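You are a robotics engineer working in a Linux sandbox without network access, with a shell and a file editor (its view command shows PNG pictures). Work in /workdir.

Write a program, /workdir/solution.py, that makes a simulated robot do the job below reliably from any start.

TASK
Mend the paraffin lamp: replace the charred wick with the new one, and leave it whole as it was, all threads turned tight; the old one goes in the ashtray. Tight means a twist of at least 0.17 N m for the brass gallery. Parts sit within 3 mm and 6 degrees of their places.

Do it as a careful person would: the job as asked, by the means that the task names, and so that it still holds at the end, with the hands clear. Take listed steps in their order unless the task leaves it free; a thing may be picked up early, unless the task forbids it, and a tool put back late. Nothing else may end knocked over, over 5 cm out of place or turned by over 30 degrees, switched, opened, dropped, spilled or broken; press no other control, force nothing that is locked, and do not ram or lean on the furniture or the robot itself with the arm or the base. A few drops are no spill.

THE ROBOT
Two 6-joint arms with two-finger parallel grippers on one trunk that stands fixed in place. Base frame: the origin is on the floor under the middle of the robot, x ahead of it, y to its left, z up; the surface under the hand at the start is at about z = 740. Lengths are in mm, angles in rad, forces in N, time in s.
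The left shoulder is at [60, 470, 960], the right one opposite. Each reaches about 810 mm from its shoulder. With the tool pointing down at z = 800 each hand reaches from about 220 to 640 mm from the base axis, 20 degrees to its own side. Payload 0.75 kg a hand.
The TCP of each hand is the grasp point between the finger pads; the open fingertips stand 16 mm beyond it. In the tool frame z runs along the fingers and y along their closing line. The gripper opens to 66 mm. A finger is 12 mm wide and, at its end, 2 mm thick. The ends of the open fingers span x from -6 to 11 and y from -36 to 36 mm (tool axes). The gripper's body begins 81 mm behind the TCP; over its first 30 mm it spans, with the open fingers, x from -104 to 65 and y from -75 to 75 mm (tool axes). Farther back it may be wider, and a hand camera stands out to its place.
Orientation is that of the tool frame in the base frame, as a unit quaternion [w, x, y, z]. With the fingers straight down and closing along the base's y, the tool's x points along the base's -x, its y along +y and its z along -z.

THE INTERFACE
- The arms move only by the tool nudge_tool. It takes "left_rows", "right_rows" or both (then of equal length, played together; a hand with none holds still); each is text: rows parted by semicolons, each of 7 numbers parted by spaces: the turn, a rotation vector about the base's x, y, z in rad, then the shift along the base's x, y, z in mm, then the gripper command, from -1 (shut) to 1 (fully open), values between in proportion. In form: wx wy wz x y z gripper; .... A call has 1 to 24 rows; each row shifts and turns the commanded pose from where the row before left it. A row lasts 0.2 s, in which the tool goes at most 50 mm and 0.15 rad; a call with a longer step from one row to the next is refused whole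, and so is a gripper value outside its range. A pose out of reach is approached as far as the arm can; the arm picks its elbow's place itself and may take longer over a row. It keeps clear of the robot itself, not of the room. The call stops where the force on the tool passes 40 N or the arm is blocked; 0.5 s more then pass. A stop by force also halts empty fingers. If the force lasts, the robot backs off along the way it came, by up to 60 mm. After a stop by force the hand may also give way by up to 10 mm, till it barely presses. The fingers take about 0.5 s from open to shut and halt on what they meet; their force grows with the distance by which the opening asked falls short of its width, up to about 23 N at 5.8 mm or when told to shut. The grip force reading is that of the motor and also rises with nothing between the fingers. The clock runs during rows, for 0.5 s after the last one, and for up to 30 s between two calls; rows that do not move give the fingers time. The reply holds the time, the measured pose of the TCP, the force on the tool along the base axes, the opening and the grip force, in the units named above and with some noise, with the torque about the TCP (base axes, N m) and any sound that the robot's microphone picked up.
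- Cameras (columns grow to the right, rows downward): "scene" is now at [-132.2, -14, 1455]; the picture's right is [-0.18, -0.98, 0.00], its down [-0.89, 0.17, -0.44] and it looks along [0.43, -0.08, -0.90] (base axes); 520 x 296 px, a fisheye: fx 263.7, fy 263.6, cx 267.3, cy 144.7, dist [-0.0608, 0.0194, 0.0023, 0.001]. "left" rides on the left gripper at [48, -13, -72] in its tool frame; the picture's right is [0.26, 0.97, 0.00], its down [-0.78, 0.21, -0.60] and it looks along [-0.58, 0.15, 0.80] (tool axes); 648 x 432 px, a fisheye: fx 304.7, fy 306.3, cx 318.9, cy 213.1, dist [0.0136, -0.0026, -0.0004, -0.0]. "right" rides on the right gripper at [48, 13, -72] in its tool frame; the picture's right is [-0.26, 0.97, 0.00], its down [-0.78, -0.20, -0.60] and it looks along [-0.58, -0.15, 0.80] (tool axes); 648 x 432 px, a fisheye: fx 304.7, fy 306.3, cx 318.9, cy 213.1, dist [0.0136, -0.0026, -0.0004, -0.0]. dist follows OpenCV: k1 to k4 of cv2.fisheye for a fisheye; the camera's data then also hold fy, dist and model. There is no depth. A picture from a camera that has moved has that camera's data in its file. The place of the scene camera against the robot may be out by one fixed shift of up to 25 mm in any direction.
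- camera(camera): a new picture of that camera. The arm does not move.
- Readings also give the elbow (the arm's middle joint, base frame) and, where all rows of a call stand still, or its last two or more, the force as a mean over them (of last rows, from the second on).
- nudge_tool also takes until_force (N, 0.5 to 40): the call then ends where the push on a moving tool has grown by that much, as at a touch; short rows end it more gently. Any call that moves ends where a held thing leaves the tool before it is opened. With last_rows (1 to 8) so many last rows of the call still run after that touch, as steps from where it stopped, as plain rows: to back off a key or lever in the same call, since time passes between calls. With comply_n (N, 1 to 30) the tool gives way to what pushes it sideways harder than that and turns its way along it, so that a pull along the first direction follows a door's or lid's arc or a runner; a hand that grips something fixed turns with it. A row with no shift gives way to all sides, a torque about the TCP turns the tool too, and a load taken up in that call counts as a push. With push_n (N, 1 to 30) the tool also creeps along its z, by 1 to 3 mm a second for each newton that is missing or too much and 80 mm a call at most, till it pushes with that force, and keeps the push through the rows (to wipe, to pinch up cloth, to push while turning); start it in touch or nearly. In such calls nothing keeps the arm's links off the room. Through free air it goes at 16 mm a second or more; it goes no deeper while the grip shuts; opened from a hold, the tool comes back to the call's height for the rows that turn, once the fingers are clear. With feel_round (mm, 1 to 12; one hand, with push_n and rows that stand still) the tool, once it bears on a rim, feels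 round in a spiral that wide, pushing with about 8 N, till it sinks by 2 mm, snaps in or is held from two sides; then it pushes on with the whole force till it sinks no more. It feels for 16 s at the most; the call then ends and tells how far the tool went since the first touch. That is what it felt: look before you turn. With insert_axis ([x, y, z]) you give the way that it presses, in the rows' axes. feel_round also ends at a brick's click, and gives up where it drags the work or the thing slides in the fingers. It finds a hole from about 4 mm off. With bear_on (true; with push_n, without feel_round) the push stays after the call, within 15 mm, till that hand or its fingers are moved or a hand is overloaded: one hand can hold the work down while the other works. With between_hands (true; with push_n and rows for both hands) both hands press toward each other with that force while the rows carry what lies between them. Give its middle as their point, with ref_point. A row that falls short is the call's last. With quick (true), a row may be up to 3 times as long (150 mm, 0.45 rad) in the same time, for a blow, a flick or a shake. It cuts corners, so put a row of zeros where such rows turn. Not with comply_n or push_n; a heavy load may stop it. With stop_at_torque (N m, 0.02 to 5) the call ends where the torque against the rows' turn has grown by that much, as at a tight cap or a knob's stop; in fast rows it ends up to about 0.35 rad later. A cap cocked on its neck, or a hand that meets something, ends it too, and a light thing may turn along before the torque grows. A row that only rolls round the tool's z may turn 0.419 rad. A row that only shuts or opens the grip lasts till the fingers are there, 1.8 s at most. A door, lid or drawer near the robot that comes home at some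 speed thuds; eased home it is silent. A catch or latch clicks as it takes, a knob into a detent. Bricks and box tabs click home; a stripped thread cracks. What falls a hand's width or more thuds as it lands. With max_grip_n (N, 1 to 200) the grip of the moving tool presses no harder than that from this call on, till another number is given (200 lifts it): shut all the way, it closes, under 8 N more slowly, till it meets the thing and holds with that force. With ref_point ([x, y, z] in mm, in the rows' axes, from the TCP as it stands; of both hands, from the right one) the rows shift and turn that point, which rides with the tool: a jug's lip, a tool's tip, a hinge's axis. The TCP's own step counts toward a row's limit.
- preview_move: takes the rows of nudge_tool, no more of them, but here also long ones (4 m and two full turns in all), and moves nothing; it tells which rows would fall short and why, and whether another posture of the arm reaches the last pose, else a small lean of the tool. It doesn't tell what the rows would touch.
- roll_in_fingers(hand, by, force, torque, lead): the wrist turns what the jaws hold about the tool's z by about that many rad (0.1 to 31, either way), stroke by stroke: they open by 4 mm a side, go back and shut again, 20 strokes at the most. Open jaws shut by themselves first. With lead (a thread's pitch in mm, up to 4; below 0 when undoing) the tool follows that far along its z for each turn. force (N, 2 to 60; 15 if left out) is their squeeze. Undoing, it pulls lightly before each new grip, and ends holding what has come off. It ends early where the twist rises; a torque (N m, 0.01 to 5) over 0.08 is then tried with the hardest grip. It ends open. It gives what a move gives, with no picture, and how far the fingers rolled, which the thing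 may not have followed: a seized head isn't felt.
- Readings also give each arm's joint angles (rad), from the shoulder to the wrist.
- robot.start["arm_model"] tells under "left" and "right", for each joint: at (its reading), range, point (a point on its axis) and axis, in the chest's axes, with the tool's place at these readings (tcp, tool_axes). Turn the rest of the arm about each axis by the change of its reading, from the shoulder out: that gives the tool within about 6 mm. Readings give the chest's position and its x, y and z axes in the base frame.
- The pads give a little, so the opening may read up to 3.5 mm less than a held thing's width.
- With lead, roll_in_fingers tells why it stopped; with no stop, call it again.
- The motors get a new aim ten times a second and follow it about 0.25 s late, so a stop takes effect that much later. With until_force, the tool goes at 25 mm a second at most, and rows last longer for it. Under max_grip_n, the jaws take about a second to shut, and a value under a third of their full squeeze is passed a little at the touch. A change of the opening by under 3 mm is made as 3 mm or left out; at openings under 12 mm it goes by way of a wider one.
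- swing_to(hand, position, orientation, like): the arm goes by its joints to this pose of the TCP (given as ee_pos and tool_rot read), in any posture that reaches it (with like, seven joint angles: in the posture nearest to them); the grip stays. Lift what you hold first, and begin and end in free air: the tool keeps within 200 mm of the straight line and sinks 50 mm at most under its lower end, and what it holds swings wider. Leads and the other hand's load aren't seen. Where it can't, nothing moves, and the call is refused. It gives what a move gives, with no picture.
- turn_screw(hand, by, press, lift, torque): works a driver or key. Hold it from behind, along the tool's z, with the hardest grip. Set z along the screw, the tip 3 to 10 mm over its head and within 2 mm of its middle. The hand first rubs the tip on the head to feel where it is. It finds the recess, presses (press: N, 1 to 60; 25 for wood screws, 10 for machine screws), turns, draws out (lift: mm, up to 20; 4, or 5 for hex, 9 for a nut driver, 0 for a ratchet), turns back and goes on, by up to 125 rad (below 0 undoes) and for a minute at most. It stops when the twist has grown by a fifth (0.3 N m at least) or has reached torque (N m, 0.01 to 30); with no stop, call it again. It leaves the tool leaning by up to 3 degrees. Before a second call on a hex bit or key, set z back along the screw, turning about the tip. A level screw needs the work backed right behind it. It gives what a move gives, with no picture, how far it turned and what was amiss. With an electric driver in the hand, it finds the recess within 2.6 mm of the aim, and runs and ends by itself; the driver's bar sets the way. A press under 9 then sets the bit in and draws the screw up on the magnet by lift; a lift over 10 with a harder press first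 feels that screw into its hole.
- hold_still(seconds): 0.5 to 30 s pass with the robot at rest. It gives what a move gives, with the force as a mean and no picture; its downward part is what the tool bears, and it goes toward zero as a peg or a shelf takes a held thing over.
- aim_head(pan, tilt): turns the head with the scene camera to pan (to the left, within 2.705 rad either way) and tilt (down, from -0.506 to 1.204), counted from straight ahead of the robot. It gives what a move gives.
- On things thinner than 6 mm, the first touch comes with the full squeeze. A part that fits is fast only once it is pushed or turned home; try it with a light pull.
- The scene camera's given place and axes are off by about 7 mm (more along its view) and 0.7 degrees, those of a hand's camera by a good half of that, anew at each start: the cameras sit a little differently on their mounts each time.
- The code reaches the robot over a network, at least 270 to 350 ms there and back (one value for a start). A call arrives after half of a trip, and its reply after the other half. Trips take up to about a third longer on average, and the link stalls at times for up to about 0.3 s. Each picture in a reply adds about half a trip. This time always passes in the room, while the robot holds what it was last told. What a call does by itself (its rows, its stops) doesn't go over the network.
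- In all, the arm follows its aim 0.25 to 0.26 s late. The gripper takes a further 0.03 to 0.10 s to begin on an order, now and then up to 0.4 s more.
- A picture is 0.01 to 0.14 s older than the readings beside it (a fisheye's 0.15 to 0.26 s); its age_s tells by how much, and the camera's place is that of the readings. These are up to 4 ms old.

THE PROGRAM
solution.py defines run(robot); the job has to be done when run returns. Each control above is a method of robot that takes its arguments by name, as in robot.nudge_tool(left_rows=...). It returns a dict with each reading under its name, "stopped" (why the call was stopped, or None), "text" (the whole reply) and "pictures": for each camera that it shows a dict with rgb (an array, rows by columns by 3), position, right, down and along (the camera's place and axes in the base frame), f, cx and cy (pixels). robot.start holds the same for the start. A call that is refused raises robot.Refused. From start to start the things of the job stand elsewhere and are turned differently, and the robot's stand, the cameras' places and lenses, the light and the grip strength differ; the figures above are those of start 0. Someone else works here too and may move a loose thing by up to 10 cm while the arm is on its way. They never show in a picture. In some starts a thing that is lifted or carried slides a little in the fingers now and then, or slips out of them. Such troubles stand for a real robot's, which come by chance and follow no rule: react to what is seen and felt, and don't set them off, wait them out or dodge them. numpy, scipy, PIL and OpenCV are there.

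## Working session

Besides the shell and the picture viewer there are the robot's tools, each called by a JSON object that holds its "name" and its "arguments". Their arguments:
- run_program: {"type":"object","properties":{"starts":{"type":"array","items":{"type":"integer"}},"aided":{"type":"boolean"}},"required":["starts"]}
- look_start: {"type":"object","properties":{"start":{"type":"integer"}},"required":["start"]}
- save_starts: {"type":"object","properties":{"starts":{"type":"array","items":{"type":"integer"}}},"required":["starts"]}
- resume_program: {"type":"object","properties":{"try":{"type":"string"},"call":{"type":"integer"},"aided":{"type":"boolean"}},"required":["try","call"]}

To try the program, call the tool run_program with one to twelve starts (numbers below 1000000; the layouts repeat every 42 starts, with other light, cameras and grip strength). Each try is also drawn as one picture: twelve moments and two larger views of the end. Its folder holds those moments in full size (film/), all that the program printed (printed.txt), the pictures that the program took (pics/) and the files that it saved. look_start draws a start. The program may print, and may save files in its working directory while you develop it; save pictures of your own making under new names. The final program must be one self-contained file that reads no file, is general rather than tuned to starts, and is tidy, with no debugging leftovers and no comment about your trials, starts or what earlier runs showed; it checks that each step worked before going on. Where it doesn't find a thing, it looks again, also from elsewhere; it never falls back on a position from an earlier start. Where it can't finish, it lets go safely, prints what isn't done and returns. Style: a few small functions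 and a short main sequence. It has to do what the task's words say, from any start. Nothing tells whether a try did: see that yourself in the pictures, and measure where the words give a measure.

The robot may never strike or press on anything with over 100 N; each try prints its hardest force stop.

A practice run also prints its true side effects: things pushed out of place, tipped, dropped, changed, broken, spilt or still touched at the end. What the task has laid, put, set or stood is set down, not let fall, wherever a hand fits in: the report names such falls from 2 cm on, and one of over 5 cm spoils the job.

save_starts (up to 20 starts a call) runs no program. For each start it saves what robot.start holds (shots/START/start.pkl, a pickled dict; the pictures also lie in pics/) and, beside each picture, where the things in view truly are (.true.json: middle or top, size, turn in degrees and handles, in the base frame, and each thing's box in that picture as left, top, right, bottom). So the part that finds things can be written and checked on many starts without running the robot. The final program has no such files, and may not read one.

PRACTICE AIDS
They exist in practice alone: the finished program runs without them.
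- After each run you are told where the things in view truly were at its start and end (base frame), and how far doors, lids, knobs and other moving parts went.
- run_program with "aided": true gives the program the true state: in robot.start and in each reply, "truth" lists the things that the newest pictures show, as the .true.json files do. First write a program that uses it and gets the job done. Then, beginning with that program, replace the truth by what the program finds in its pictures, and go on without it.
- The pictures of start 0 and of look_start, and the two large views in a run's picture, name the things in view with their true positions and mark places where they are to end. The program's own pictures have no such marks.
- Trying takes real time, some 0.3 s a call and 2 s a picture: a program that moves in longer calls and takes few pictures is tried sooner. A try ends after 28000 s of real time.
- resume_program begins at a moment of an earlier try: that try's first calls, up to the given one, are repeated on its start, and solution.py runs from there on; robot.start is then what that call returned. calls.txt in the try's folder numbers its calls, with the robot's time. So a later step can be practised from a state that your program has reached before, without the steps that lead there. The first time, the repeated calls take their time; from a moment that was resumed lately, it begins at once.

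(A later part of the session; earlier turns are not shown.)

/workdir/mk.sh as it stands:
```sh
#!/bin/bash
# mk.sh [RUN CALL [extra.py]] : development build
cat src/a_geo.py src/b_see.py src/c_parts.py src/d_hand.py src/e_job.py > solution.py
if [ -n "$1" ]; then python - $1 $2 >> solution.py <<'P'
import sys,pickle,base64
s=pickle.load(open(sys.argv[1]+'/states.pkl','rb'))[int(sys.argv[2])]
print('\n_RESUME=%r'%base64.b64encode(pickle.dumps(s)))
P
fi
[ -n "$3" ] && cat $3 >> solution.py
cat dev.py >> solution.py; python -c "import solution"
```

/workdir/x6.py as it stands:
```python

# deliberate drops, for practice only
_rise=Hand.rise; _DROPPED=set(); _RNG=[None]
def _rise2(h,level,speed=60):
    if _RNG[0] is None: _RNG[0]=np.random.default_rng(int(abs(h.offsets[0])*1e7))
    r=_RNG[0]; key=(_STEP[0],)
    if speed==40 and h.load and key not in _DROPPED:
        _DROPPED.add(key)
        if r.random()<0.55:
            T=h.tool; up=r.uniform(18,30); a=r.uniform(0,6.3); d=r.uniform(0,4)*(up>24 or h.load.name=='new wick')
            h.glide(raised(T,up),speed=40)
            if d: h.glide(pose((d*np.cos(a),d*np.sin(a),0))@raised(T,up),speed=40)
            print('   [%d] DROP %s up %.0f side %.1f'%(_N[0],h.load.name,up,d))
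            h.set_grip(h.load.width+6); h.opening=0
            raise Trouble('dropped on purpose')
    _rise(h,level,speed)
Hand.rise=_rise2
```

```bash
cd /workdir && wc -l src/*.py dev.py x6.py mk.sh && cat src/a_geo.py src/b_see.py
```

```text
  194 src/a_geo.py
  178 src/b_see.py
   32 src/c_parts.py
  346 src/d_hand.py
  534 src/e_job.py
  108 dev.py
   17 x6.py
   11 mk.sh
 1420 total
"""Mend a paraffin lamp: take it apart, exchange the wick and build it up again.

All parts are round, so each is found by fitting the outline of its profile to the edges in a
hand camera's picture.  The fixed font and the fingers serve to calibrate arms and cameras.
Lengths are in mm; poses are 4 x 4 matrices; a part's origin is the middle of its underside.
"""
from contextlib import suppress
from itertools import product

import cv2
import numpy as np
from numpy.linalg import inv, norm
from scipy.optimize import least_squares
from scipy.spatial import ConvexHull
from scipy.spatial.transform import Rotation


class Trouble(Exception):
    """A step that could not be done."""


class OutOfReach(Trouble):
    """A place that the working hand can't get at."""


class Bump(Trouble):
    """A move that ended against something."""


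# ---------------------------------------------------------------- poses

def pose(position=(0, 0, 0), turn=(0, 0, 0)):
    result = np.eye(4)
    result[:3, :3] = cv2.Rodrigues(np.array(turn, float))[0]
    result[:3, 3] = position
    return result


def frame(position, axes):
    """The pose with these three (nearly square) axes."""
    u, _, vt = np.linalg.svd(np.transpose(axes))
    result = pose(position)
    result[:3, :3] = u @ vt
    return result


def moved(start, step):
    """start, shifted by step[:3] and turned in place by step[3:], in base axes."""
    result = pose(turn=step[3:]) @ start
    result[:3, 3] = start[:3, 3] + step[:3]
    return result


def step_between(start, end):
    turn = Rotation.from_matrix(end[:3, :3] @ start[:3, :3].T).as_rotvec()
    return np.r_[end[:3, 3] - start[:3, 3], turn]


def raised(start, height):
    return pose((0, 0, height)) @ start


def upright(place):
    return pose(place[:3, 3])


def apart(one, other):
    """The distance between two poses, seen from above."""
    return norm((one - other)[:2, 3])


def carry(by, points):
    return np.asarray(points) @ by[:3, :3].T + by[:3, 3]


def tilt_of(place):
    return np.degrees(np.arccos(np.clip(place[2, 2], -1, 1)))


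def spread(across, up, tilt):
    """Covariance of a pose step, from its deviations in mm and degrees."""
    return np.diag(np.r_[across, across, up, np.radians([tilt] * 3)] ** 2)


def grid(reach, pitch, heights=(0,)):
    line = np.arange(-(reach // pitch), reach // pitch + 1) * pitch
    points = np.stack(np.meshgrid(line, line, heights), -1).reshape(-1, 3).astype(float)
    return points[norm(points[:, :2], axis=1) <= reach]


# ---------------------------------------------------------------- shapes

class Round:
    """A body of revolution.  Its profile lists (radius, height, edge) up the outside and down the
    inside; edge is 1 where a rim shows, and -1 where glass lies outward of that rim."""

    def __init__(self, *profile, glass=False):
        self.profile, self.glass = np.array(profile, float), glass
        self.radius, self.height = self.profile[:, :2].max(0)
        filled = np.zeros((int(self.height * 4) + 17, int(self.radius * 4) + 9), np.uint8)
        cv2.fillPoly(filled, [np.round((self.profile[:, :2] + (0, 2)) * 4).astype(np.int32)], 1)
        self.filled = cv2.erode(filled, np.ones((4, 4)), borderType=cv2.BORDER_REPLICATE) > 0

    def hides(self, points, eye):
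        """Which of the points the body hides from the eye."""
        length = norm(eye - points, axis=1, keepdims=True)
        way = (eye - points) / length
        size = np.hypot(self.radius, self.height / 2)
        nearest = (((0, 0, self.height / 2) - points) * way).sum(1, keepdims=True)
        along = np.clip(nearest + np.arange(-size, size, 0.7), 1.0, length)
        x, y, z = np.moveaxis(points[:, None] + way[:, None] * along[..., None], -1, 0)
        row = np.clip(z * 4 + 8.5, 0, self.filled.shape[0] - 1).astype(int)
        column = np.clip(np.hypot(x, y) * 4 + 0.5, 0, self.filled.shape[1] - 1).astype(int)
        return self.filled[row, column].any(1)

    def outline(self, eye, pitch):
        """Points and directions of the rims and contours that the eye sees."""
        corners = self.profile[:, :2]
        sides = np.roll(corners, -1, 0) - corners
        lengths = norm(sides, axis=1)
        sides = sides / lengths[:, None]
        away, bearing = np.hypot(eye[0], eye[1]) + 1e-6, np.arctan2(eye[1], eye[0])
        rows = []
        for i, (r, z, edge) in enumerate(self.profile):
            angles = np.linspace(0, 2 * np.pi, int(2 * np.pi * r / pitch), endpoint=False)
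            before, after = (dz * (away * np.cos(angles) - r) > dr * (eye[2] - z)
                             for dr, dz in (sides[i - 1], sides[i]))
            seen = (before != after) | (edge != 0) & (before | after)
            rows += [(r, z, a, 0, 0, edge or 1) for a in angles[seen]]
            dr, dz = sides[i]
            if abs(dz) > 1e-3 and r + abs(dr) > 0 and abs(r + dr * (eye[2] - z) / dz) < away:
                angle = np.arccos((r + dr * (eye[2] - z) / dz) / away)
                count = int(lengths[i] / pitch + 0.6)
                rows += [(r + dr * s, z + dz * s, k * angle, k * dr, k * dz, 0) for k in (-1, 1)
                         for s in (np.arange(count) + 0.5) * lengths[i] / max(count, 1)]
        r, z, angle, dr, dz, rim = np.reshape(rows, (-1, 6)).T
        c, s = np.cos(angle + bearing), np.sin(angle + bearing)
        points, ways = np.c_[r * c, r * s, z], np.c_[dr * c - rim * s, dr * s + rim * c, dz]
        seen = ~self.hides(points, eye)
        return points[seen], ways[seen]

    def pillars(self, place):
        """Upright cylinders that cover the body at this place: their tops' middles, and radii."""
        radii, heights = self.profile[:, :2].T
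        rise = np.outer(radii, (0, 0, norm(place[:2, 2])))
        return place[:3, 3] + np.outer(heights, place[:3, 2]) + rise, radii

    def span(self, place):
        """How low and how high the body reaches at this place."""
        tops, radii = self.pillars(place)
        return (tops[:, 2] - 2 * radii * norm(place[:2, 2])).min(), tops[:, 2].max()

    def laid(self, point, tilt, bearing):
        """Its pose when it rests at the point, tipped by tilt degrees toward the bearing."""
        place = pose(turn=np.radians(tilt) * np.array([-np.sin(bearing), np.cos(bearing), 0]))
        return pose(point - np.r_[place[:2, 2] * self.height / 2, self.span(place)[0]]) @ place

    def top(self, first, height):
        """The profile from its first-th corner on, lifted by height, to be set on another."""
        return self.profile[first:] + (0, height, 0)


class Fingers:
    """The two fingers at some opening, in the tool frame."""
    glass, height = False, 0
    EDGES = np.array([[(-26.2, 6.9, -52), (-1.4, 0, 15.5)], [(-1.4, 0, 15.5), (8.5, 0.1, 15.5)],
                      [(8.2, 2, 15.5), (17.9, 23.3, -33)]])
    BLADE = ConvexHull(np.r_[EDGES.reshape(-1, 3), [(22, 6, -42), (-26, 30, -52), (22, 28, -42)]])
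    ROOT = ConvexHull([(x, y, z) for y in (6, 33) for x, z in
                       ((-27, -52), (19, -36), (29, -49), (29, -58), (22, -90), (-22, -90))])

    def __init__(self, opening):
        self.gap = np.array([0, opening / 2, 0])

    def hides(self, points, eye):
        hidden = np.zeros(len(points), bool)
        for mirror in ((1, 1, 1), (1, -1, 1)):
            for planes in (self.BLADE.equations, self.ROOT.equations):
                a, b = ((p * mirror - self.gap) @ planes[:, :3].T + planes[:, 3] - 1.2
                        for p in (points, eye))
                cross = a / np.where(a == b, 1e-9, a - b)
                enter = np.where(b < a, cross, 0).max(1).clip(0)
                hidden |= enter < np.where(b >= a, cross, 1).min(1).clip(None, 1)
        return hidden

    def outline(self, eye, pitch):
        points, ways = [], []
        for mirror in ((1, 1, 1), (1, -1, 1)):
            for (a, b), count in zip((self.EDGES + self.gap) * mirror, (24, 5, 24)):
                points += [a + (b - a) * s for s in np.linspace(0.1, 0.9, count)]
                ways += [(b - a) / norm(b - a)] * count
        return np.array(points), np.array(ways)


# ---------------------------------------------------------------- seeing

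def contrast(change, glass):
    """How strong an edge a change of tones is.  Glass shows by the yellow that it takes away."""
    return 3 * (-change[..., 2]).clip(0) if glass else norm(change, axis=-1)


class View:
    """A fisheye picture, the camera's pose, and the (shape, pose) pairs that block its sight."""

    def __init__(self, picture, camera=None, screens=()):
        axes = [picture[k] for k in ("right", "down", "along")]
        self.camera = frame(picture["position"], axes) if camera is None else camera
        self.screens = [(shape, place) for shape, place in screens if not shape.glass]
        self.focal = np.array([picture["f"], picture["fy"]])
        self.centre = np.array([picture["cx"], picture["cy"]])
        self.lens = np.r_[np.array(picture["dist"])[::-1], 1]
        self.rgb = np.asarray(picture["rgb"], np.float32)
        red, green, blue = np.moveaxis(16 * np.sqrt(self.rgb + 4), -1, 0)
        tones = [(red + green + blue) / 3, red - green, (red + green - 2 * blue) / 1.7]
        self.tones = cv2.GaussianBlur(np.dstack(tones), (0, 0), 0.8)
        self.size, self.maps = np.array(self.rgb.shape[1::-1]), {}

    def project(self, points):
        x, y, z = np.moveaxis(carry(inv(self.camera), points), -1, 0)
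        off = np.hypot(x, y) + 1e-9
        angle = np.arctan2(off, z)
        scale = angle * np.polyval(self.lens, angle ** 2) / off
        return np.stack([x * scale, y * scale], -1) * self.focal + self.centre

    def shows(self, points):
        """Which points lie in the picture and behind no screen."""
        pixels = self.project(points)
        seen = ((pixels > 4) & (pixels < self.size - 5)).all(1)
        seen &= norm(pixels - self.centre, axis=1) < 1.08 * self.focal[0]
        for shape, place in self.screens:
            seen &= ~shape.hides(carry(inv(place), points), (inv(place) @ self.camera)[:3, 3])
        return seen

    def outline(self, shape, place, pixel_pitch):
        """The shape's outline in the base frame: its points, and each a little farther on."""
        eye = (inv(place) @ self.camera)[:3, 3]
        distance = norm(eye - (0, 0, shape.height / 2))
        points, ways = shape.outline(eye, pixel_pitch * distance / self.focal[0])
        return carry(place, points), carry(place, points + 0.1 * ways)

    def normals(self, points, onward):
        pixels = self.project(points)
        way = self.project(onward) - pixels
        return pixels, way[..., ::-1] * (1, -1) / (norm(way, axis=-1, keepdims=True) + 1e-12)

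    def edges(self, pixels, normals, window, glass):
        """Offset along the normal and strength of the likeliest edge at each pixel."""
        offsets = np.arange(-2 * window - 1.5, 2 * window + 1.6, 0.5)
        lines = pixels[:, None] + normals[:, None] * offsets[:, None]
        aside = (normals[:, ::-1] * (1, -1))[:, None]
        tones = sum(cv2.remap(self.tones, (lines + k * aside).astype(np.float32), None,
                              cv2.INTER_LINEAR, borderMode=cv2.BORDER_REPLICATE)
                    for k in (-1.2, 0, 1.2)) / 3
        slope = contrast(tones[:, 2:] - tones[:, :-2], glass)
        low, middle, high = slope[:, :-2], slope[:, 1:-1], slope[:, 2:]
        merit = ((middle >= low) & (middle > high)) * np.sqrt(middle)
        merit *= np.exp(-0.5 * (offsets[2:-2] / window) ** 2)
        best = np.arange(len(pixels)), merit.argmax(1)
        shift = 0.25 * (low - high)[best] / np.minimum((low - 2 * middle + high)[best], -1e-6)
        found = merit[best] > 0
        return offsets[2:-2][best[1]] + found * shift, found * middle[best]

    def edge_maps(self, blur, glass):
        """How much of an edge there is near each pixel, for directions 22.5 degrees apart."""
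        if (blur, glass) not in self.maps:
            gx, gy = (cv2.Sobel(self.tones, -1, *d, scale=1 / 8) for d in ((1, 0), (0, 1)))
            angles = np.arange(16 if glass else 8, dtype=np.float32) * np.float32(np.pi / 8)
            slopes = np.array([contrast(gx * np.cos(a) + gy * np.sin(a), glass) for a in angles])
            slopes = (slopes - np.maximum(np.roll(slopes, 4, 0), np.roll(slopes, -4, 0))).clip(0)
            self.maps[blur, glass] = np.array([
                cv2.GaussianBlur(m, (0, 0), blur) - 0.7 * cv2.blur(m, (int(5 * blur) * 2 + 9,) * 2)
                for m in slopes / (slopes + 5)])
        return self.maps[blur, glass]

    def colours(self, points):
        column, row = np.clip(self.project(points) + 0.5, 0, self.size - 1).astype(int).T
        return self.rgb[row, column]


class Fit:
    """A shape's pose fitted to the edges in one or more views, from a guess with a covariance.
    support is the share of its visible outline that lies on edges; sure: more than chance gives."""

    def __init__(self, views, shape, guess, doubt, window=4.0):
        self.place, prior = guess, inv(doubt)
        for width in np.r_[np.geomspace(window, 1.0, 8), 1.0, 1.0]:
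            rows = [self.measure(view, shape, width) for view in views]
            slopes, offsets, strengths = (np.concatenate(column) for column in zip(*rows))
            weights = np.clip(strengths / 8, 0, 1) ** 2 / (1 + (2 * offsets / width) ** 2) ** 2
            weights /= width ** 2
            self.information = slopes.T @ (slopes * weights[:, None])
            pull = slopes.T @ (weights * offsets) - prior @ step_between(guess, self.place)
            self.place = moved(self.place, np.linalg.solve(self.information + prior, pull))
        self.count = max(len(offsets), 40)
        hits = np.clip((strengths - 2) / 4, 0, 1) * np.exp(-(offsets / 0.9) ** 2)
        self.support = hits.sum() / self.count
        self.sure = self.support > 0.28 + 1.6 / np.sqrt(self.count)

    def measure(self, view, shape, width):
        points, onward = view.outline(shape, self.place, 3.0)
        seen = view.shows(points)
        if not seen.any():
            return np.zeros((0, 6)), np.zeros(0), np.zeros(0)
        points = points[seen]
        pixels, normals = view.normals(points, onward[seen])
        slope = np.stack([((view.project(points + 0.01 * axis) - pixels) * normals).sum(1) / 0.01
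                          for axis in np.eye(3)], 1)
        slopes = np.c_[slope, np.cross(points - self.place[:3, 3], slope)]
        return (slopes, *view.edges(pixels, normals, width, shape.glass))


def search(views, shape, guesses, shifts, doubt, blur=1.5, tries=3):
    """Fits from the likeliest of these shifts of the guesses, the best one first."""
    scores = np.zeros((len(guesses), len(shifts)))
    cells = np.unique(np.round(shifts[:, :2] / 40), axis=0, return_inverse=True)[1].ravel()
    for view, cell, k in product(views, range(cells.max() + 1), range(len(guesses))):
        maps, near = view.edge_maps(blur, shape.glass), shifts[cells == cell]
        points, onward = view.outline(shape, pose(near.mean(0)) @ guesses[k], 4.0)
        seen = view.shows(points)
        offsets = (near - near.mean(0))[:, None]
        pixels, normals = view.normals(points[seen] + offsets, onward[seen] + offsets)
        column, row = np.moveaxis(np.clip(pixels + 0.5, 0, view.size - 1).astype(int), -1, 0)
        turn = np.round(np.arctan2(normals[..., 1], normals[..., 0]) * 8 / np.pi).astype(int)
        scores[k, cells == cell] += (maps[turn % len(maps), row, column].sum(1)
                                     / max(seen.sum(), 0.7 * len(seen), 1))
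    fits = []
    apart = 2.5 * blur * norm(guesses[0][:3, 3] - views[0].camera[:3, 3]) / views[0].focal[0]
    for _ in range(tries):
        k, best = np.unravel_index(scores.argmax(), scores.shape)
        fits.append(Fit(views, shape, pose(shifts[best]) @ guesses[k], doubt, 2 * blur))
        scores[k, norm(shifts - shifts[best], axis=1) < apart] = -np.inf
    return sorted(fits, key=lambda fit: -fit.support)


def seek(view, shape, place, reach=140):
    """Where the shape stands, at about this place or else within reach of it, or None."""
    for shifts, blur in ((grid(8, 1.2, np.arange(-4, 5, 2)), 2), (grid(reach, 2.5), 2.5)):
        fit = search([view], shape, [place], shifts, spread(3, 2, 1), blur)[0]
        if fit.sure:
            return fit.place
    return None


def seek_askew(view, shape, place, scope=1):
    """How the shape sits at about this place, where it may be cocked, or None.  scope widens the search."""
    shifts = grid(6 + 3 * scope, 1 + scope / 4, np.arange(-8, 7 + 7 * scope, 2))
    cocked = [place @ pose(turn=turn) for turn in grid(0.25 * scope, 0.1)]
    fit = max((search([view], shape, guesses, shifts, spread(3, 3, tilt), 2, 3 * scope)[0]
               for guesses, tilt in (([place], 1), (cocked, 2))), key=lambda fit: fit.support)
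    return fit.place if fit.sure else None


def scan(view, shape, points, tilt=0):
    """The best fit of the shape at any of these points of the board, standing or lying at this tilt."""
    bearings = np.linspace(0, 2 * np.pi, int(0.6 * shape.height) if tilt else 1, endpoint=False)
    guesses = [shape.laid(points.mean(0), tilt, bearing) for bearing in bearings]
    doubt, tries = (spread(3, 2, 4), 30) if tilt else (spread(3, 2, 1), 8)
    return search([view], shape, guesses, points - points.mean(0), doubt, 2, tries)[0]


def find_blue(view, near, reach):
    """The middle of the blue ashtray, if it is to be seen within reach of near."""
    line = np.arange(-reach - 60, reach + 61, 3.0)
    points = np.stack(np.meshgrid(line, line, 12), -1).reshape(-1, 3) + near
    red, _, blue = view.colours(points).T
    votes = view.shows(points) * np.where(blue > 1.4 * red + 12, 1.0, -1.0)
    disc = cv2.getStructuringElement(cv2.MORPH_ELLIPSE, (37, 37))
    scores = cv2.filter2D(votes.reshape(len(line), -1), -1, disc / disc.sum(),
                          borderType=cv2.BORDER_CONSTANT)
    return points[scores.argmax()] - (0, 0, 12) if scores.max() > 0.3 else None
```

```bash
cd /workdir && cat src/c_parts.py src/d_hand.py
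```

```text
# ---------------------------------------------------------------- the lamp's parts

WICK = Round((0, 0, 0), (6.6, 0, 0), (7.6, 2, 0), (7.7, 21, 1), (12.3, 21, 1), (12.4, 29.3, 1),
             (6.7, 29.5, 1), (6.4, 41, 1), (0, 41, 0))
CONE = Round((19.3, 0, 1), (19.3, 2.4, 1), (16.1, 2.4, 1), (16.2, 16.6, 0), (11.2, 27.1, 1),
             (8.1, 27.1, 1), (8.1, 20, 0), (0, 20, 0), (0, 0, 0))
GALLERY = Round((25.8, 0, 1), (25.8, 36.6, 1), (23.7, 36.6, 1), (23, 22.6, 1), (17.1, 22.8, 1),
                (18.5, 20.5, 0), (21.4, 19, 0), (21.3, 0, 1))
CHIMNEY = Round((0, 0, 0), (21.5, 0, 1), (21.5, 14, 0), (24, 23, 0), (27.4, 33, 0), (27.4, 40, 0),
                (23.2, 53, 0), (18.3, 64, 0), (17, 70.5, 0), (23, 70.5, 0), (23, 73.5, 1),
                (16.8, 73.5, -1), (16.7, 110.4, 1), (14.2, 110.4, -1), (14.2, 104, 0), (0, 104, 0),
                glass=True)
SHADE = Round((60, 0, 0), (59.3, 2.5, 1), (57.4, 7.2, 1), (50.7, 21.8, 0), (40.3, 31, 0),
              (23.6, 43.7, 1), (23.6, 60.7, 1), (18.4, 60.7, 1), (18.4, 30, 0), (0, 30, 0),
              (0, 0, 0))
BOWL = [(0, 0, 0), (60, 0, 0), (60, 6, 0), (25, 14, 0), (35, 18, 0), (42, 22.3, 0), (48.6, 26.8, 0),
        (51.4, 30.6, 0), (54.2, 36.7, 0), (54.4, 45.5, 0), (51.6, 52, 0), (47.8, 58.6, 0),
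        (43.5, 61.7, 0), (34.8, 65.4, 0), (25.6, 67.6, 1), (25.9, 75.4, 1)]
NECK = [*BOWL, (19.8, 75.4, 1), (19.8, 92, 1)]

# The lamp as it grows; the glass is left out.
FONT = Round(*NECK, (9.6, 92, 1), (8.5, 90, 0), (0, 70, 0))
WITH_WICK = Round(*NECK, *WICK.top(4, 71))
WITH_CONE = Round(*NECK[:-1], *CONE.top(1, 92)[:-1])
WITH_GALLERY = Round(*BOWL, *GALLERY.top(1, 76.2)[:2], (23.7, 100, 0), (0, 100, 0))
LAMP = Round(*BOWL, (25.8, 112.8, 0), (0.1, 112.8, 0), (0.1, 135.5, 0), *SHADE.top(0, 135.5)[:-1])

# What is only to be kept clear of.
ASHTRAY = Round((0, 0, 0), (50, 0, 0), (50, 18, 0), (0, 18, 0))
BLOCK = Round((0, 0, 0), (28, 0, 0), (28, 24, 0), (0, 24, 0))


# ---------------------------------------------------------------- the hands

BOARD = 749.0                               # top of the lamp board
ARM = 606.0                                 # from shoulder to wrist, stretched out
WRIST = np.array([0, 0, -200.0])            # in the tool frame
JOINTS = [0, 1, 3, 4, 5, 6]                 # the readings that belong to real joints
SLACK = np.array([5.2, 10, 8.3, 2.5, 2, 5.8]) / 1000    # how far each joint trails its command
TIP = np.array([3.0, 0, 15.5])              # between the fingertips, in the tool frame
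OPEN = 66.0                                 # the fingers' widest opening
FINGER = np.array([*product((-1, 9), [3], [16]), *product((-9, 11), [8], [3]),
                   *product((-14, 14), [14], [-10]), *product((-20, 17), [21], [-26]),
                   *product((-27, 0, 29), (7, 33), [-42])])
BODY = np.array([*product((40, 65), (-35, -12, 12, 35), (-64, -85, -110)),
                 *product(np.linspace(-104, 32, 8), np.linspace(-75, 75, 8), [-81]),
                 *product([45], (-40, -15, 15, 40), (-130, -160, -190))])
MOUNTS = {side: frame((48.2, -13 * s, -72.4), [(0.2555 * s, 0.9668, 0), (-0.7757, 0.2055 * s, -0.597),
                                              (-0.577, 0.152 * s, 0.802)])
          for side, s in (("left", 1), ("right", -1))}


def aim(tip, lean, bearing):
    """The tool pose with the fingertips at tip, pointing down and lean degrees along the bearing."""
    return pose(tip, (0, 0, bearing)) @ pose(turn=(0, np.pi - np.radians(lean), 0)) @ pose(-TIP)


def hull(opening):
    """Points on the outside of the gripper, in the tool frame."""
    finger = FINGER + (0, opening / 2, 0)
    return np.r_[BODY, finger, finger * (1, -1, 1)]


def forearm(wrist):
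    """How the forearm is turned when the wrist is at this point from the shoulder."""
    slope = np.arcsin(wrist[2] / norm(wrist)) - np.arccos(min(1, norm(wrist) / ARM))
    return Rotation.from_euler("ZY", (np.arctan2(wrist[1], wrist[0]), np.pi / 2 - slope))


class Hand:
    """An arm with its gripper and camera.  It calibrates itself from what it sees of the lamp.
    load is the part that it carries, and hold the pose of that in the tool frame."""

    def __init__(self, robot, side):
        self.robot, self.side = robot, side
        model, chest = robot.start["arm_model"][side], robot.start["chest position"]
        self.zero = np.array(model["at"])[JOINTS]
        self.points = np.array(model["point"])[JOINTS] + chest
        self.axes = np.array(model["axis"])[JOINTS]
        self.axes /= norm(self.axes, axis=1, keepdims=True)
        self.end = frame(np.add(model["tcp"], chest), model["tool_axes"])
        self.offsets, self.mount = np.zeros(6), MOUNTS[side]
        self.grip, self.load, self.hold, self.calibrated = OPEN, None, None, False
        self.read(robot.start)
        self.command = self.chain(self.joints)[0]

    def read(self, reply):
        self.reply = reply
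        self.joints = np.array(reply[self.side + "_joint angles"])[JOINTS]
        self.opening = reply[self.side + "_grip_width"]
        return reply

    def chain(self, joints):
        """The tool's pose at these angles, and its derivative by them."""
        link, lines = np.eye(4), []
        for point, axis, angle in zip(self.points, self.axes, joints - self.zero):
            lines.append((carry(link, point), link[:3, :3] @ axis))
            link = link @ pose(point, axis * angle) @ pose(-point)
        tool = link @ self.end
        points, axes = np.swapaxes(lines, 0, 1)
        return tool, np.c_[np.cross(axes, tool[:3, 3] - points), axes].T

    @property
    def tool(self):
        return self.chain(self.joints + self.offsets)[0]

    def shift(self, by):
        """Move the arm's model, to make it agree with that of the other arm."""
        self.points, self.end = self.points + by, pose(by) @ self.end

    def foot(self, tool):
        """Where this tool pose puts the load's underside, or else the fingertips."""
        return carry(tool, self.hold[:3, 3] if self.load else TIP)

    def lifted(self, tool, level):
        """The tool pose, raised till no point of the gripper or its load is below this level."""
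        low = carry(tool, hull(self.opening))[:, 2].min()
        if self.load:
            low = min(low, self.load.shape.span(tool @ self.hold)[0])
        return raised(tool, max(0, level - low))

    def holds_on(self):
        return self.load is not None and self.opening > 8

    def solve(self, target, joints):
        """The readings, near the given ones, at which the tool is truly at the target."""
        for _ in range(30):
            tool, slope = self.chain(joints + self.offsets)
            step = np.linalg.solve(slope, step_between(tool, target))
            joints = joints + step / max(1, np.abs(step).max() / 0.3)
            if np.abs(step).max() < 1e-5:
                return joints
        raise Trouble(f"the {self.side} hand can't reach {target[:3, 3].round()}")

    def wrist(self, target):
        """Where the wrist is for this tool pose, from the shoulder."""
        return carry(target, WRIST) - self.points[1]

    def posture(self, target):
        """The twist, bend and roll of the wrist for this tool pose."""
        return (forearm(self.wrist(target)).inv() * Rotation.from_matrix(target[:3, :3])).as_euler("ZYZ")

    def overreach(self, target):
        """How far the target lies beyond where the elbow stays bent and the upper arm raised."""
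        wrist = self.wrist(target)
        bend = max(0.115, 0.2 - self.offsets[1] - np.arcsin(wrist[2] / norm(wrist)))
        return norm(wrist) - ARM * np.cos(bend)

    def reaches(self, target, rise):
        """Whether the arm can work at the target, and rise from there."""
        if not -430 < self.overreach(target) < -5 or self.overreach(raised(target, rise)) > 0:
            return False
        twist, bend, roll = self.posture(target)
        return abs(twist) < 2.8 and 0.25 < bend < 2.1 and abs(roll) < 2.85

    def drawn_in(self, target, spare=0):
        """The target, moved toward the shoulder as far as it takes to reach it with this to spare."""
        while self.overreach(target) > -spare:
            way = self.wrist(target) * (-1, -1, -0.01)
            target = pose(way / norm(way)) @ target
        return target

    def bearing(self, point):
        return np.arctan2(*(np.array(point[:2]) - self.points[1, :2])[::-1])

    def outlook(self, point, back, height, lean=0.0, turn=0.0):
        """A pose within reach that looks at the point from at least back mm before it."""
        bearing = self.bearing(point) + turn
        for far in np.arange(back, 700, 20):
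            target = aim(point + (-far * np.cos(bearing), -far * np.sin(bearing), height), lean, bearing)
            if self.reaches(target, 30):
                return target
        return self.drawn_in(target)

    def play(self, steps):
        """Send the steps as rows."""
        grip = 2 * self.grip / OPEN - 1
        rows = [" ".join(f"{v:.5f}" for v in (*step[3:], *step[:3], grip)) for step in steps]
        for step in steps:
            self.command = moved(self.command, step)
        for first in range(0, len(rows), 24):
            self.read(self.robot.nudge_tool(**{self.side + "_rows": ";".join(rows[first:first + 24])}))
            if why := self.reply["stopped"]:
                self.command = self.chain(self.joints)[0]
                raise (Trouble if "held thing" in why else Bump)(f"the {self.side} hand was {why}")

    def anchor(self):
        """In free air: make the robot's commanded pose exactly the one that is kept here."""
        turn = Rotation.from_matrix(self.command[:3, :3]).as_quat()
        self.read(self.robot.swing_to(hand=self.side, position=self.command[:3, 3].tolist(),
                                      orientation=np.roll(turn, 1).tolist(),
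                                      like=self.reply[self.side + "_joint angles"]))

    def steer(self, commands):
        """Lead the commanded pose through these joint angles, from the present ones."""
        poses, steps = [self.chain(joints)[0] for joints in (self.joints, *commands)], []
        for step in map(step_between, poses, poses[1:]):
            count = int(max(norm(step[:3]) / 49, norm(step[3:]) / 0.148)) + 1
            steps += [step / count] * count
        self.play(steps)

    def glide(self, *targets, speed=140, spare=0):
        """Straight moves; each joint's slack is taken up for them and let go after them."""
        path = [self.joints]
        for start, end in zip((self.tool, *targets), targets):
            step = step_between(start, end)
            count = int(max(norm(step[:3]) / (0.2 * speed), norm(step[3:]) / 0.08)) + 1
            for s in np.arange(1, count + 1) / count:
                stop = self.drawn_in(moved(start, step * s * s * (3 - 2 * s)), spare)
                path.append(self.solve(stop, path[-1]))
        path = np.array(path)
        driven = np.ptp(path, axis=0) > (0.001, 0.001, 0.001, 0.002, 0.002, 0.003)
        leads = np.sign(np.diff(path, axis=0)) * SLACK
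        commands = self.joints + driven * (path[1:] + leads - self.joints)
        self.steer([*commands, commands[-1], commands[-1], commands[-1] - driven * leads[-1]])

    def rise(self, level, speed=60):
        self.glide(self.lifted(self.tool, level), speed=speed)

    def fly(self, target, level):
        """Go up to the level, across and down to the target; the wrist's joints take the direct way."""
        start, end = (np.r_[self.wrist(tool), self.posture(tool)] for tool in (self.tool, target))
        stops = []
        for stop in np.linspace(start, end, 2 + int(np.abs(end - start)[3:].sum() / 1.5)):
            turn = forearm(stop[:3]) * Rotation.from_euler("ZYZ", stop[3:])
            stops.append(self.lifted(pose(self.points[1] + stop[:3], turn.as_rotvec()) @ pose(-WRIST), level))
        self.glide(*stops, target, spare=12)

    def miss(self, target):
        """How far off the target the hand is; a hundredth of a rad counts as a millimetre."""
        return max(norm(self.foot(self.tool) - self.foot(target)), 100 * norm(step_between(self.tool, target)[3:]))

    def settle(self, target, within):
        for _ in range(4):
            if self.miss(target) > within:
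                self.glide(target, speed=40)

    def lower(self, target, beyond=0.0, fine=False):
        """Sink to the target in short steps, while the wrist keeps the load on its line, and feel
        on by beyond mm.  It ends at a touch; gives the height over the target."""
        goal, pushed, lowest, stalled, forces = self.foot(target), np.zeros(6), np.inf, 0.0, []
        for _ in range(80):
            tool, slope = self.chain(self.joints + self.offsets)
            at = self.foot(tool)
            off, height, lowest = (goal - at)[:2], at[2] - goal[2], min(lowest, at[2])
            if len(forces) > 2 and (stalled > 5.2 or forces[-1] > np.median(forces[1:]) + 4.5):
                self.play([(0, 0, 1.5, 0, 0, 0)])
                break
            if height < 0.8 - beyond:
                break
            drop = np.clip(0.6 * height, 1.8, 9 if not fine else 6 if norm(off) < 1.4 else 1.8)
            step = np.linalg.solve(slope, (0, 0, -drop, 0, 0, 0))
            wrist = (slope[:3] + np.cross(slope[3:].T, at - tool[:3, 3]).T)[:2, 3:5]
            if height > 2.5:
                turns = np.linalg.solve(wrist, np.clip(off, -2, 2))
                step[3:5] += 0.6 * turns * (abs(turns[0]) * norm(wrist[:, 0]) > 1.0, True)
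            way = np.where(np.abs(step) > 0.0006, np.sign(step), pushed)
            self.steer([self.joints + step + 0.5 * SLACK * (way - pushed)])
            sunk, pushed = lowest - self.foot(self.tool)[2], way
            stalled = stalled + min(drop - sunk, 3) if len(forces) > 1 and sunk < 0.3 * drop else 0.0
            forces.append(self.reply[self.side + "_ft_force"][2])
            _trace(self, self.foot(self.tool) - goal, stalled)
        self.steer([self.joints - (0.8, 0.8, 0.8, 0, 0, 0) * SLACK * pushed])
        return height

    def feel_in(self, height):
        """Bear lightly on the load; if it stays over this height, feel round till it slips in."""
        rows = {self.side + "_rows": ";".join(["0 0 0 0 0 0 -1"] * 4)}
        for feeling in ({}, {"feel_round": 4}):
            if self.foot(self.tool)[2] > height:
                self.read(self.robot.nudge_tool(**rows, push_n=4, insert_axis=[0, 0, -1], **feeling))
                self.command = self.chain(self.joints)[0]

    def roll(self, to, pace=0.4, lead=0.0):
        """Roll the wrist to this angle, following a thread of this lead; rising angles unscrew."""
        angle = self.joints[5] - to
        count = int(abs(angle) / pace) + 1
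        self.play([np.r_[0, 0, -lead / (2 * np.pi), self.command[:3, 2]] * angle / count] * count)

    def twist(self):
        """The wrist's torque in the sense of screwing on, its own friction included."""
        return -self.command[:3, 2] @ self.reply[self.side + "_torque"]

        self.grip = opening
        self.play([np.zeros(6)] * 3)

    def picture(self):
        return self.robot.camera(camera=self.side)["pictures"][self.side]

    def view(self, picture, tool):
        return View(picture, tool @ self.mount, [(Fingers(self.opening), tool)])

    def look(self):
        return self.view(self.picture(), self.tool)


def rest(hand):
    """Take the hand up and out of the way."""
    aside = (340, 430 * np.sign(hand.points[1, 1]), 1020)
    hand.fly(aim(aside, 0, hand.bearing(aside)), 990)


def find_lamp(robot):
    for pan, tilt in ((0.1, 0.87), (0.4, 0.8), (-0.2, 0.8)):
        robot.aim_head(pan=pan, tilt=tilt)
        view = View(robot.camera(camera="scene")["pictures"]["scene"])
        fit = search([view], LAMP, [pose((450, 100, BOARD))], grid(300, 4), spread(20, 10, 1), tries=8)[0]
        if fit.support > 0.45:
            return pose((*fit.place[:2, 3], BOARD))
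    raise Trouble("the lamp isn't to be seen")


def weight_of(doubt):
    return np.linalg.cholesky(inv(doubt)).T


def sight_fingers(hand, pictures):
    """The tool's pose as the camera sees it, from the open fingers, and the weight of that."""
    views = [View(picture, MOUNTS[hand.side]) for picture in pictures]
    fit = search(views, Fingers(hand.opening), [pose()], grid(13, 1, np.arange(-13, 14, 1.5)),
                 spread(4, 4, 0.3), blur=2)[0]
    if fit.support < 0.5:
        raise Trouble(f"the {hand.side} camera doesn't show its fingers")
    doubt = inv(fit.information / len(views) + 1e-3 * np.eye(6)) + spread(0.2, 0.3, 0.1)
    return inv(MOUNTS[hand.side]) @ fit.place, weight_of(doubt)


def sight_landmark(view, shape, near):
    """The shape's pose as a camera of doubtful pose sees it, and the weight of that; or None."""
    middle = np.array([0, 0, 0.7 * shape.height])
    guesses = [near @ pose(middle, np.radians([a, b, 0])) @ pose(-middle)
               for a, b in product((-4.5, 0, 4.5), repeat=2)]
    fit = search([view], shape, guesses, grid(65, 5, (-12, 0, 12)), spread(20, 20, 4), 4, 6)[0]
    lever = fit.place[:3, 3] - view.camera[:3, 3]
    play = np.r_[np.c_[np.eye(3), np.cross(np.eye(3), lever).T], np.eye(6)[3:5]]
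    doubt = inv(fit.information[:5, :5] + 1e-6 * np.eye(5)) + play @ spread(0.7, 0.7, 0.15) @ play.T
    return (inv(view.camera) @ fit.place, weight_of(doubt)) if fit.support > 0.48 else None


def misfit(values, hand, fingers, sightings):
    """How badly these joint offsets, camera shift and lamp position explain the sightings."""
    offsets, shift, lamp = values[:6], values[6:12], values[12:]
    mount, first = moved(MOUNTS[hand.side], shift), sightings[0][0]
    drift = hand.chain(first + offsets)[0] - hand.chain(first)[0]
    errors = [offsets / np.radians([3, 1.5, 1.5, 4, 4, 2]), drift[:3, 3] / 6,
              shift[3:] / np.radians(0.3), [(lamp[2] - BOARD) / 2],
              fingers[1] @ step_between(pose(), mount @ fingers[0])]
    for joints, seen, weight in sightings:
        place = hand.chain(joints + offsets)[0] @ mount @ seen
        errors.append(weight @ np.r_[place[:3, 3] - lamp, -place[1, 2], place[0, 2]])
    return np.concatenate(errors)


def calibrate(hand, shape, lamp):
    """Work out the hand's joint offsets and camera mount from several looks at the lamp, which has
    this shape and stands at about this place; gives its true place."""
    shots = []
    for back, height, lean, turn in ((130, 240, 0, 0.6), (130, 240, 0, 0), (130, 235, 5, -0.7),
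                                     (180, 170, 15, 0)):
        hand.glide(hand.outlook(lamp[:3, 3], back, height, lean, turn * np.sign(hand.points[1, 1])))
        shots.append((hand.picture(), hand.joints, hand.tool))
    fingers = sight_fingers(hand, [shot[0] for shot in shots])
    hand.mount = inv(fingers[0])
    sightings = [(joints, *seen) for picture, joints, tool in shots
                 if (seen := sight_landmark(hand.view(picture, tool), shape, lamp))]
    if len(sightings) < 3:
        raise Trouble(f"the {hand.side} hand doesn't see the lamp well enough")
    start = np.r_[hand.offsets, step_between(MOUNTS[hand.side], hand.mount), lamp[:3, 3]]
    best = least_squares(misfit, start, x_scale="jac", loss="soft_l1", f_scale=2,
                         args=(hand, fingers, sightings))
    _cal(hand, best, len(sightings))
    if best.cost > 25:
        raise Trouble(f"the {hand.side} hand's sightings of the lamp don't agree")
    hand.offsets, hand.mount, hand.calibrated = best.x[:6], moved(MOUNTS[hand.side], best.x[6:12]), True
    return pose(best.x[12:])
```

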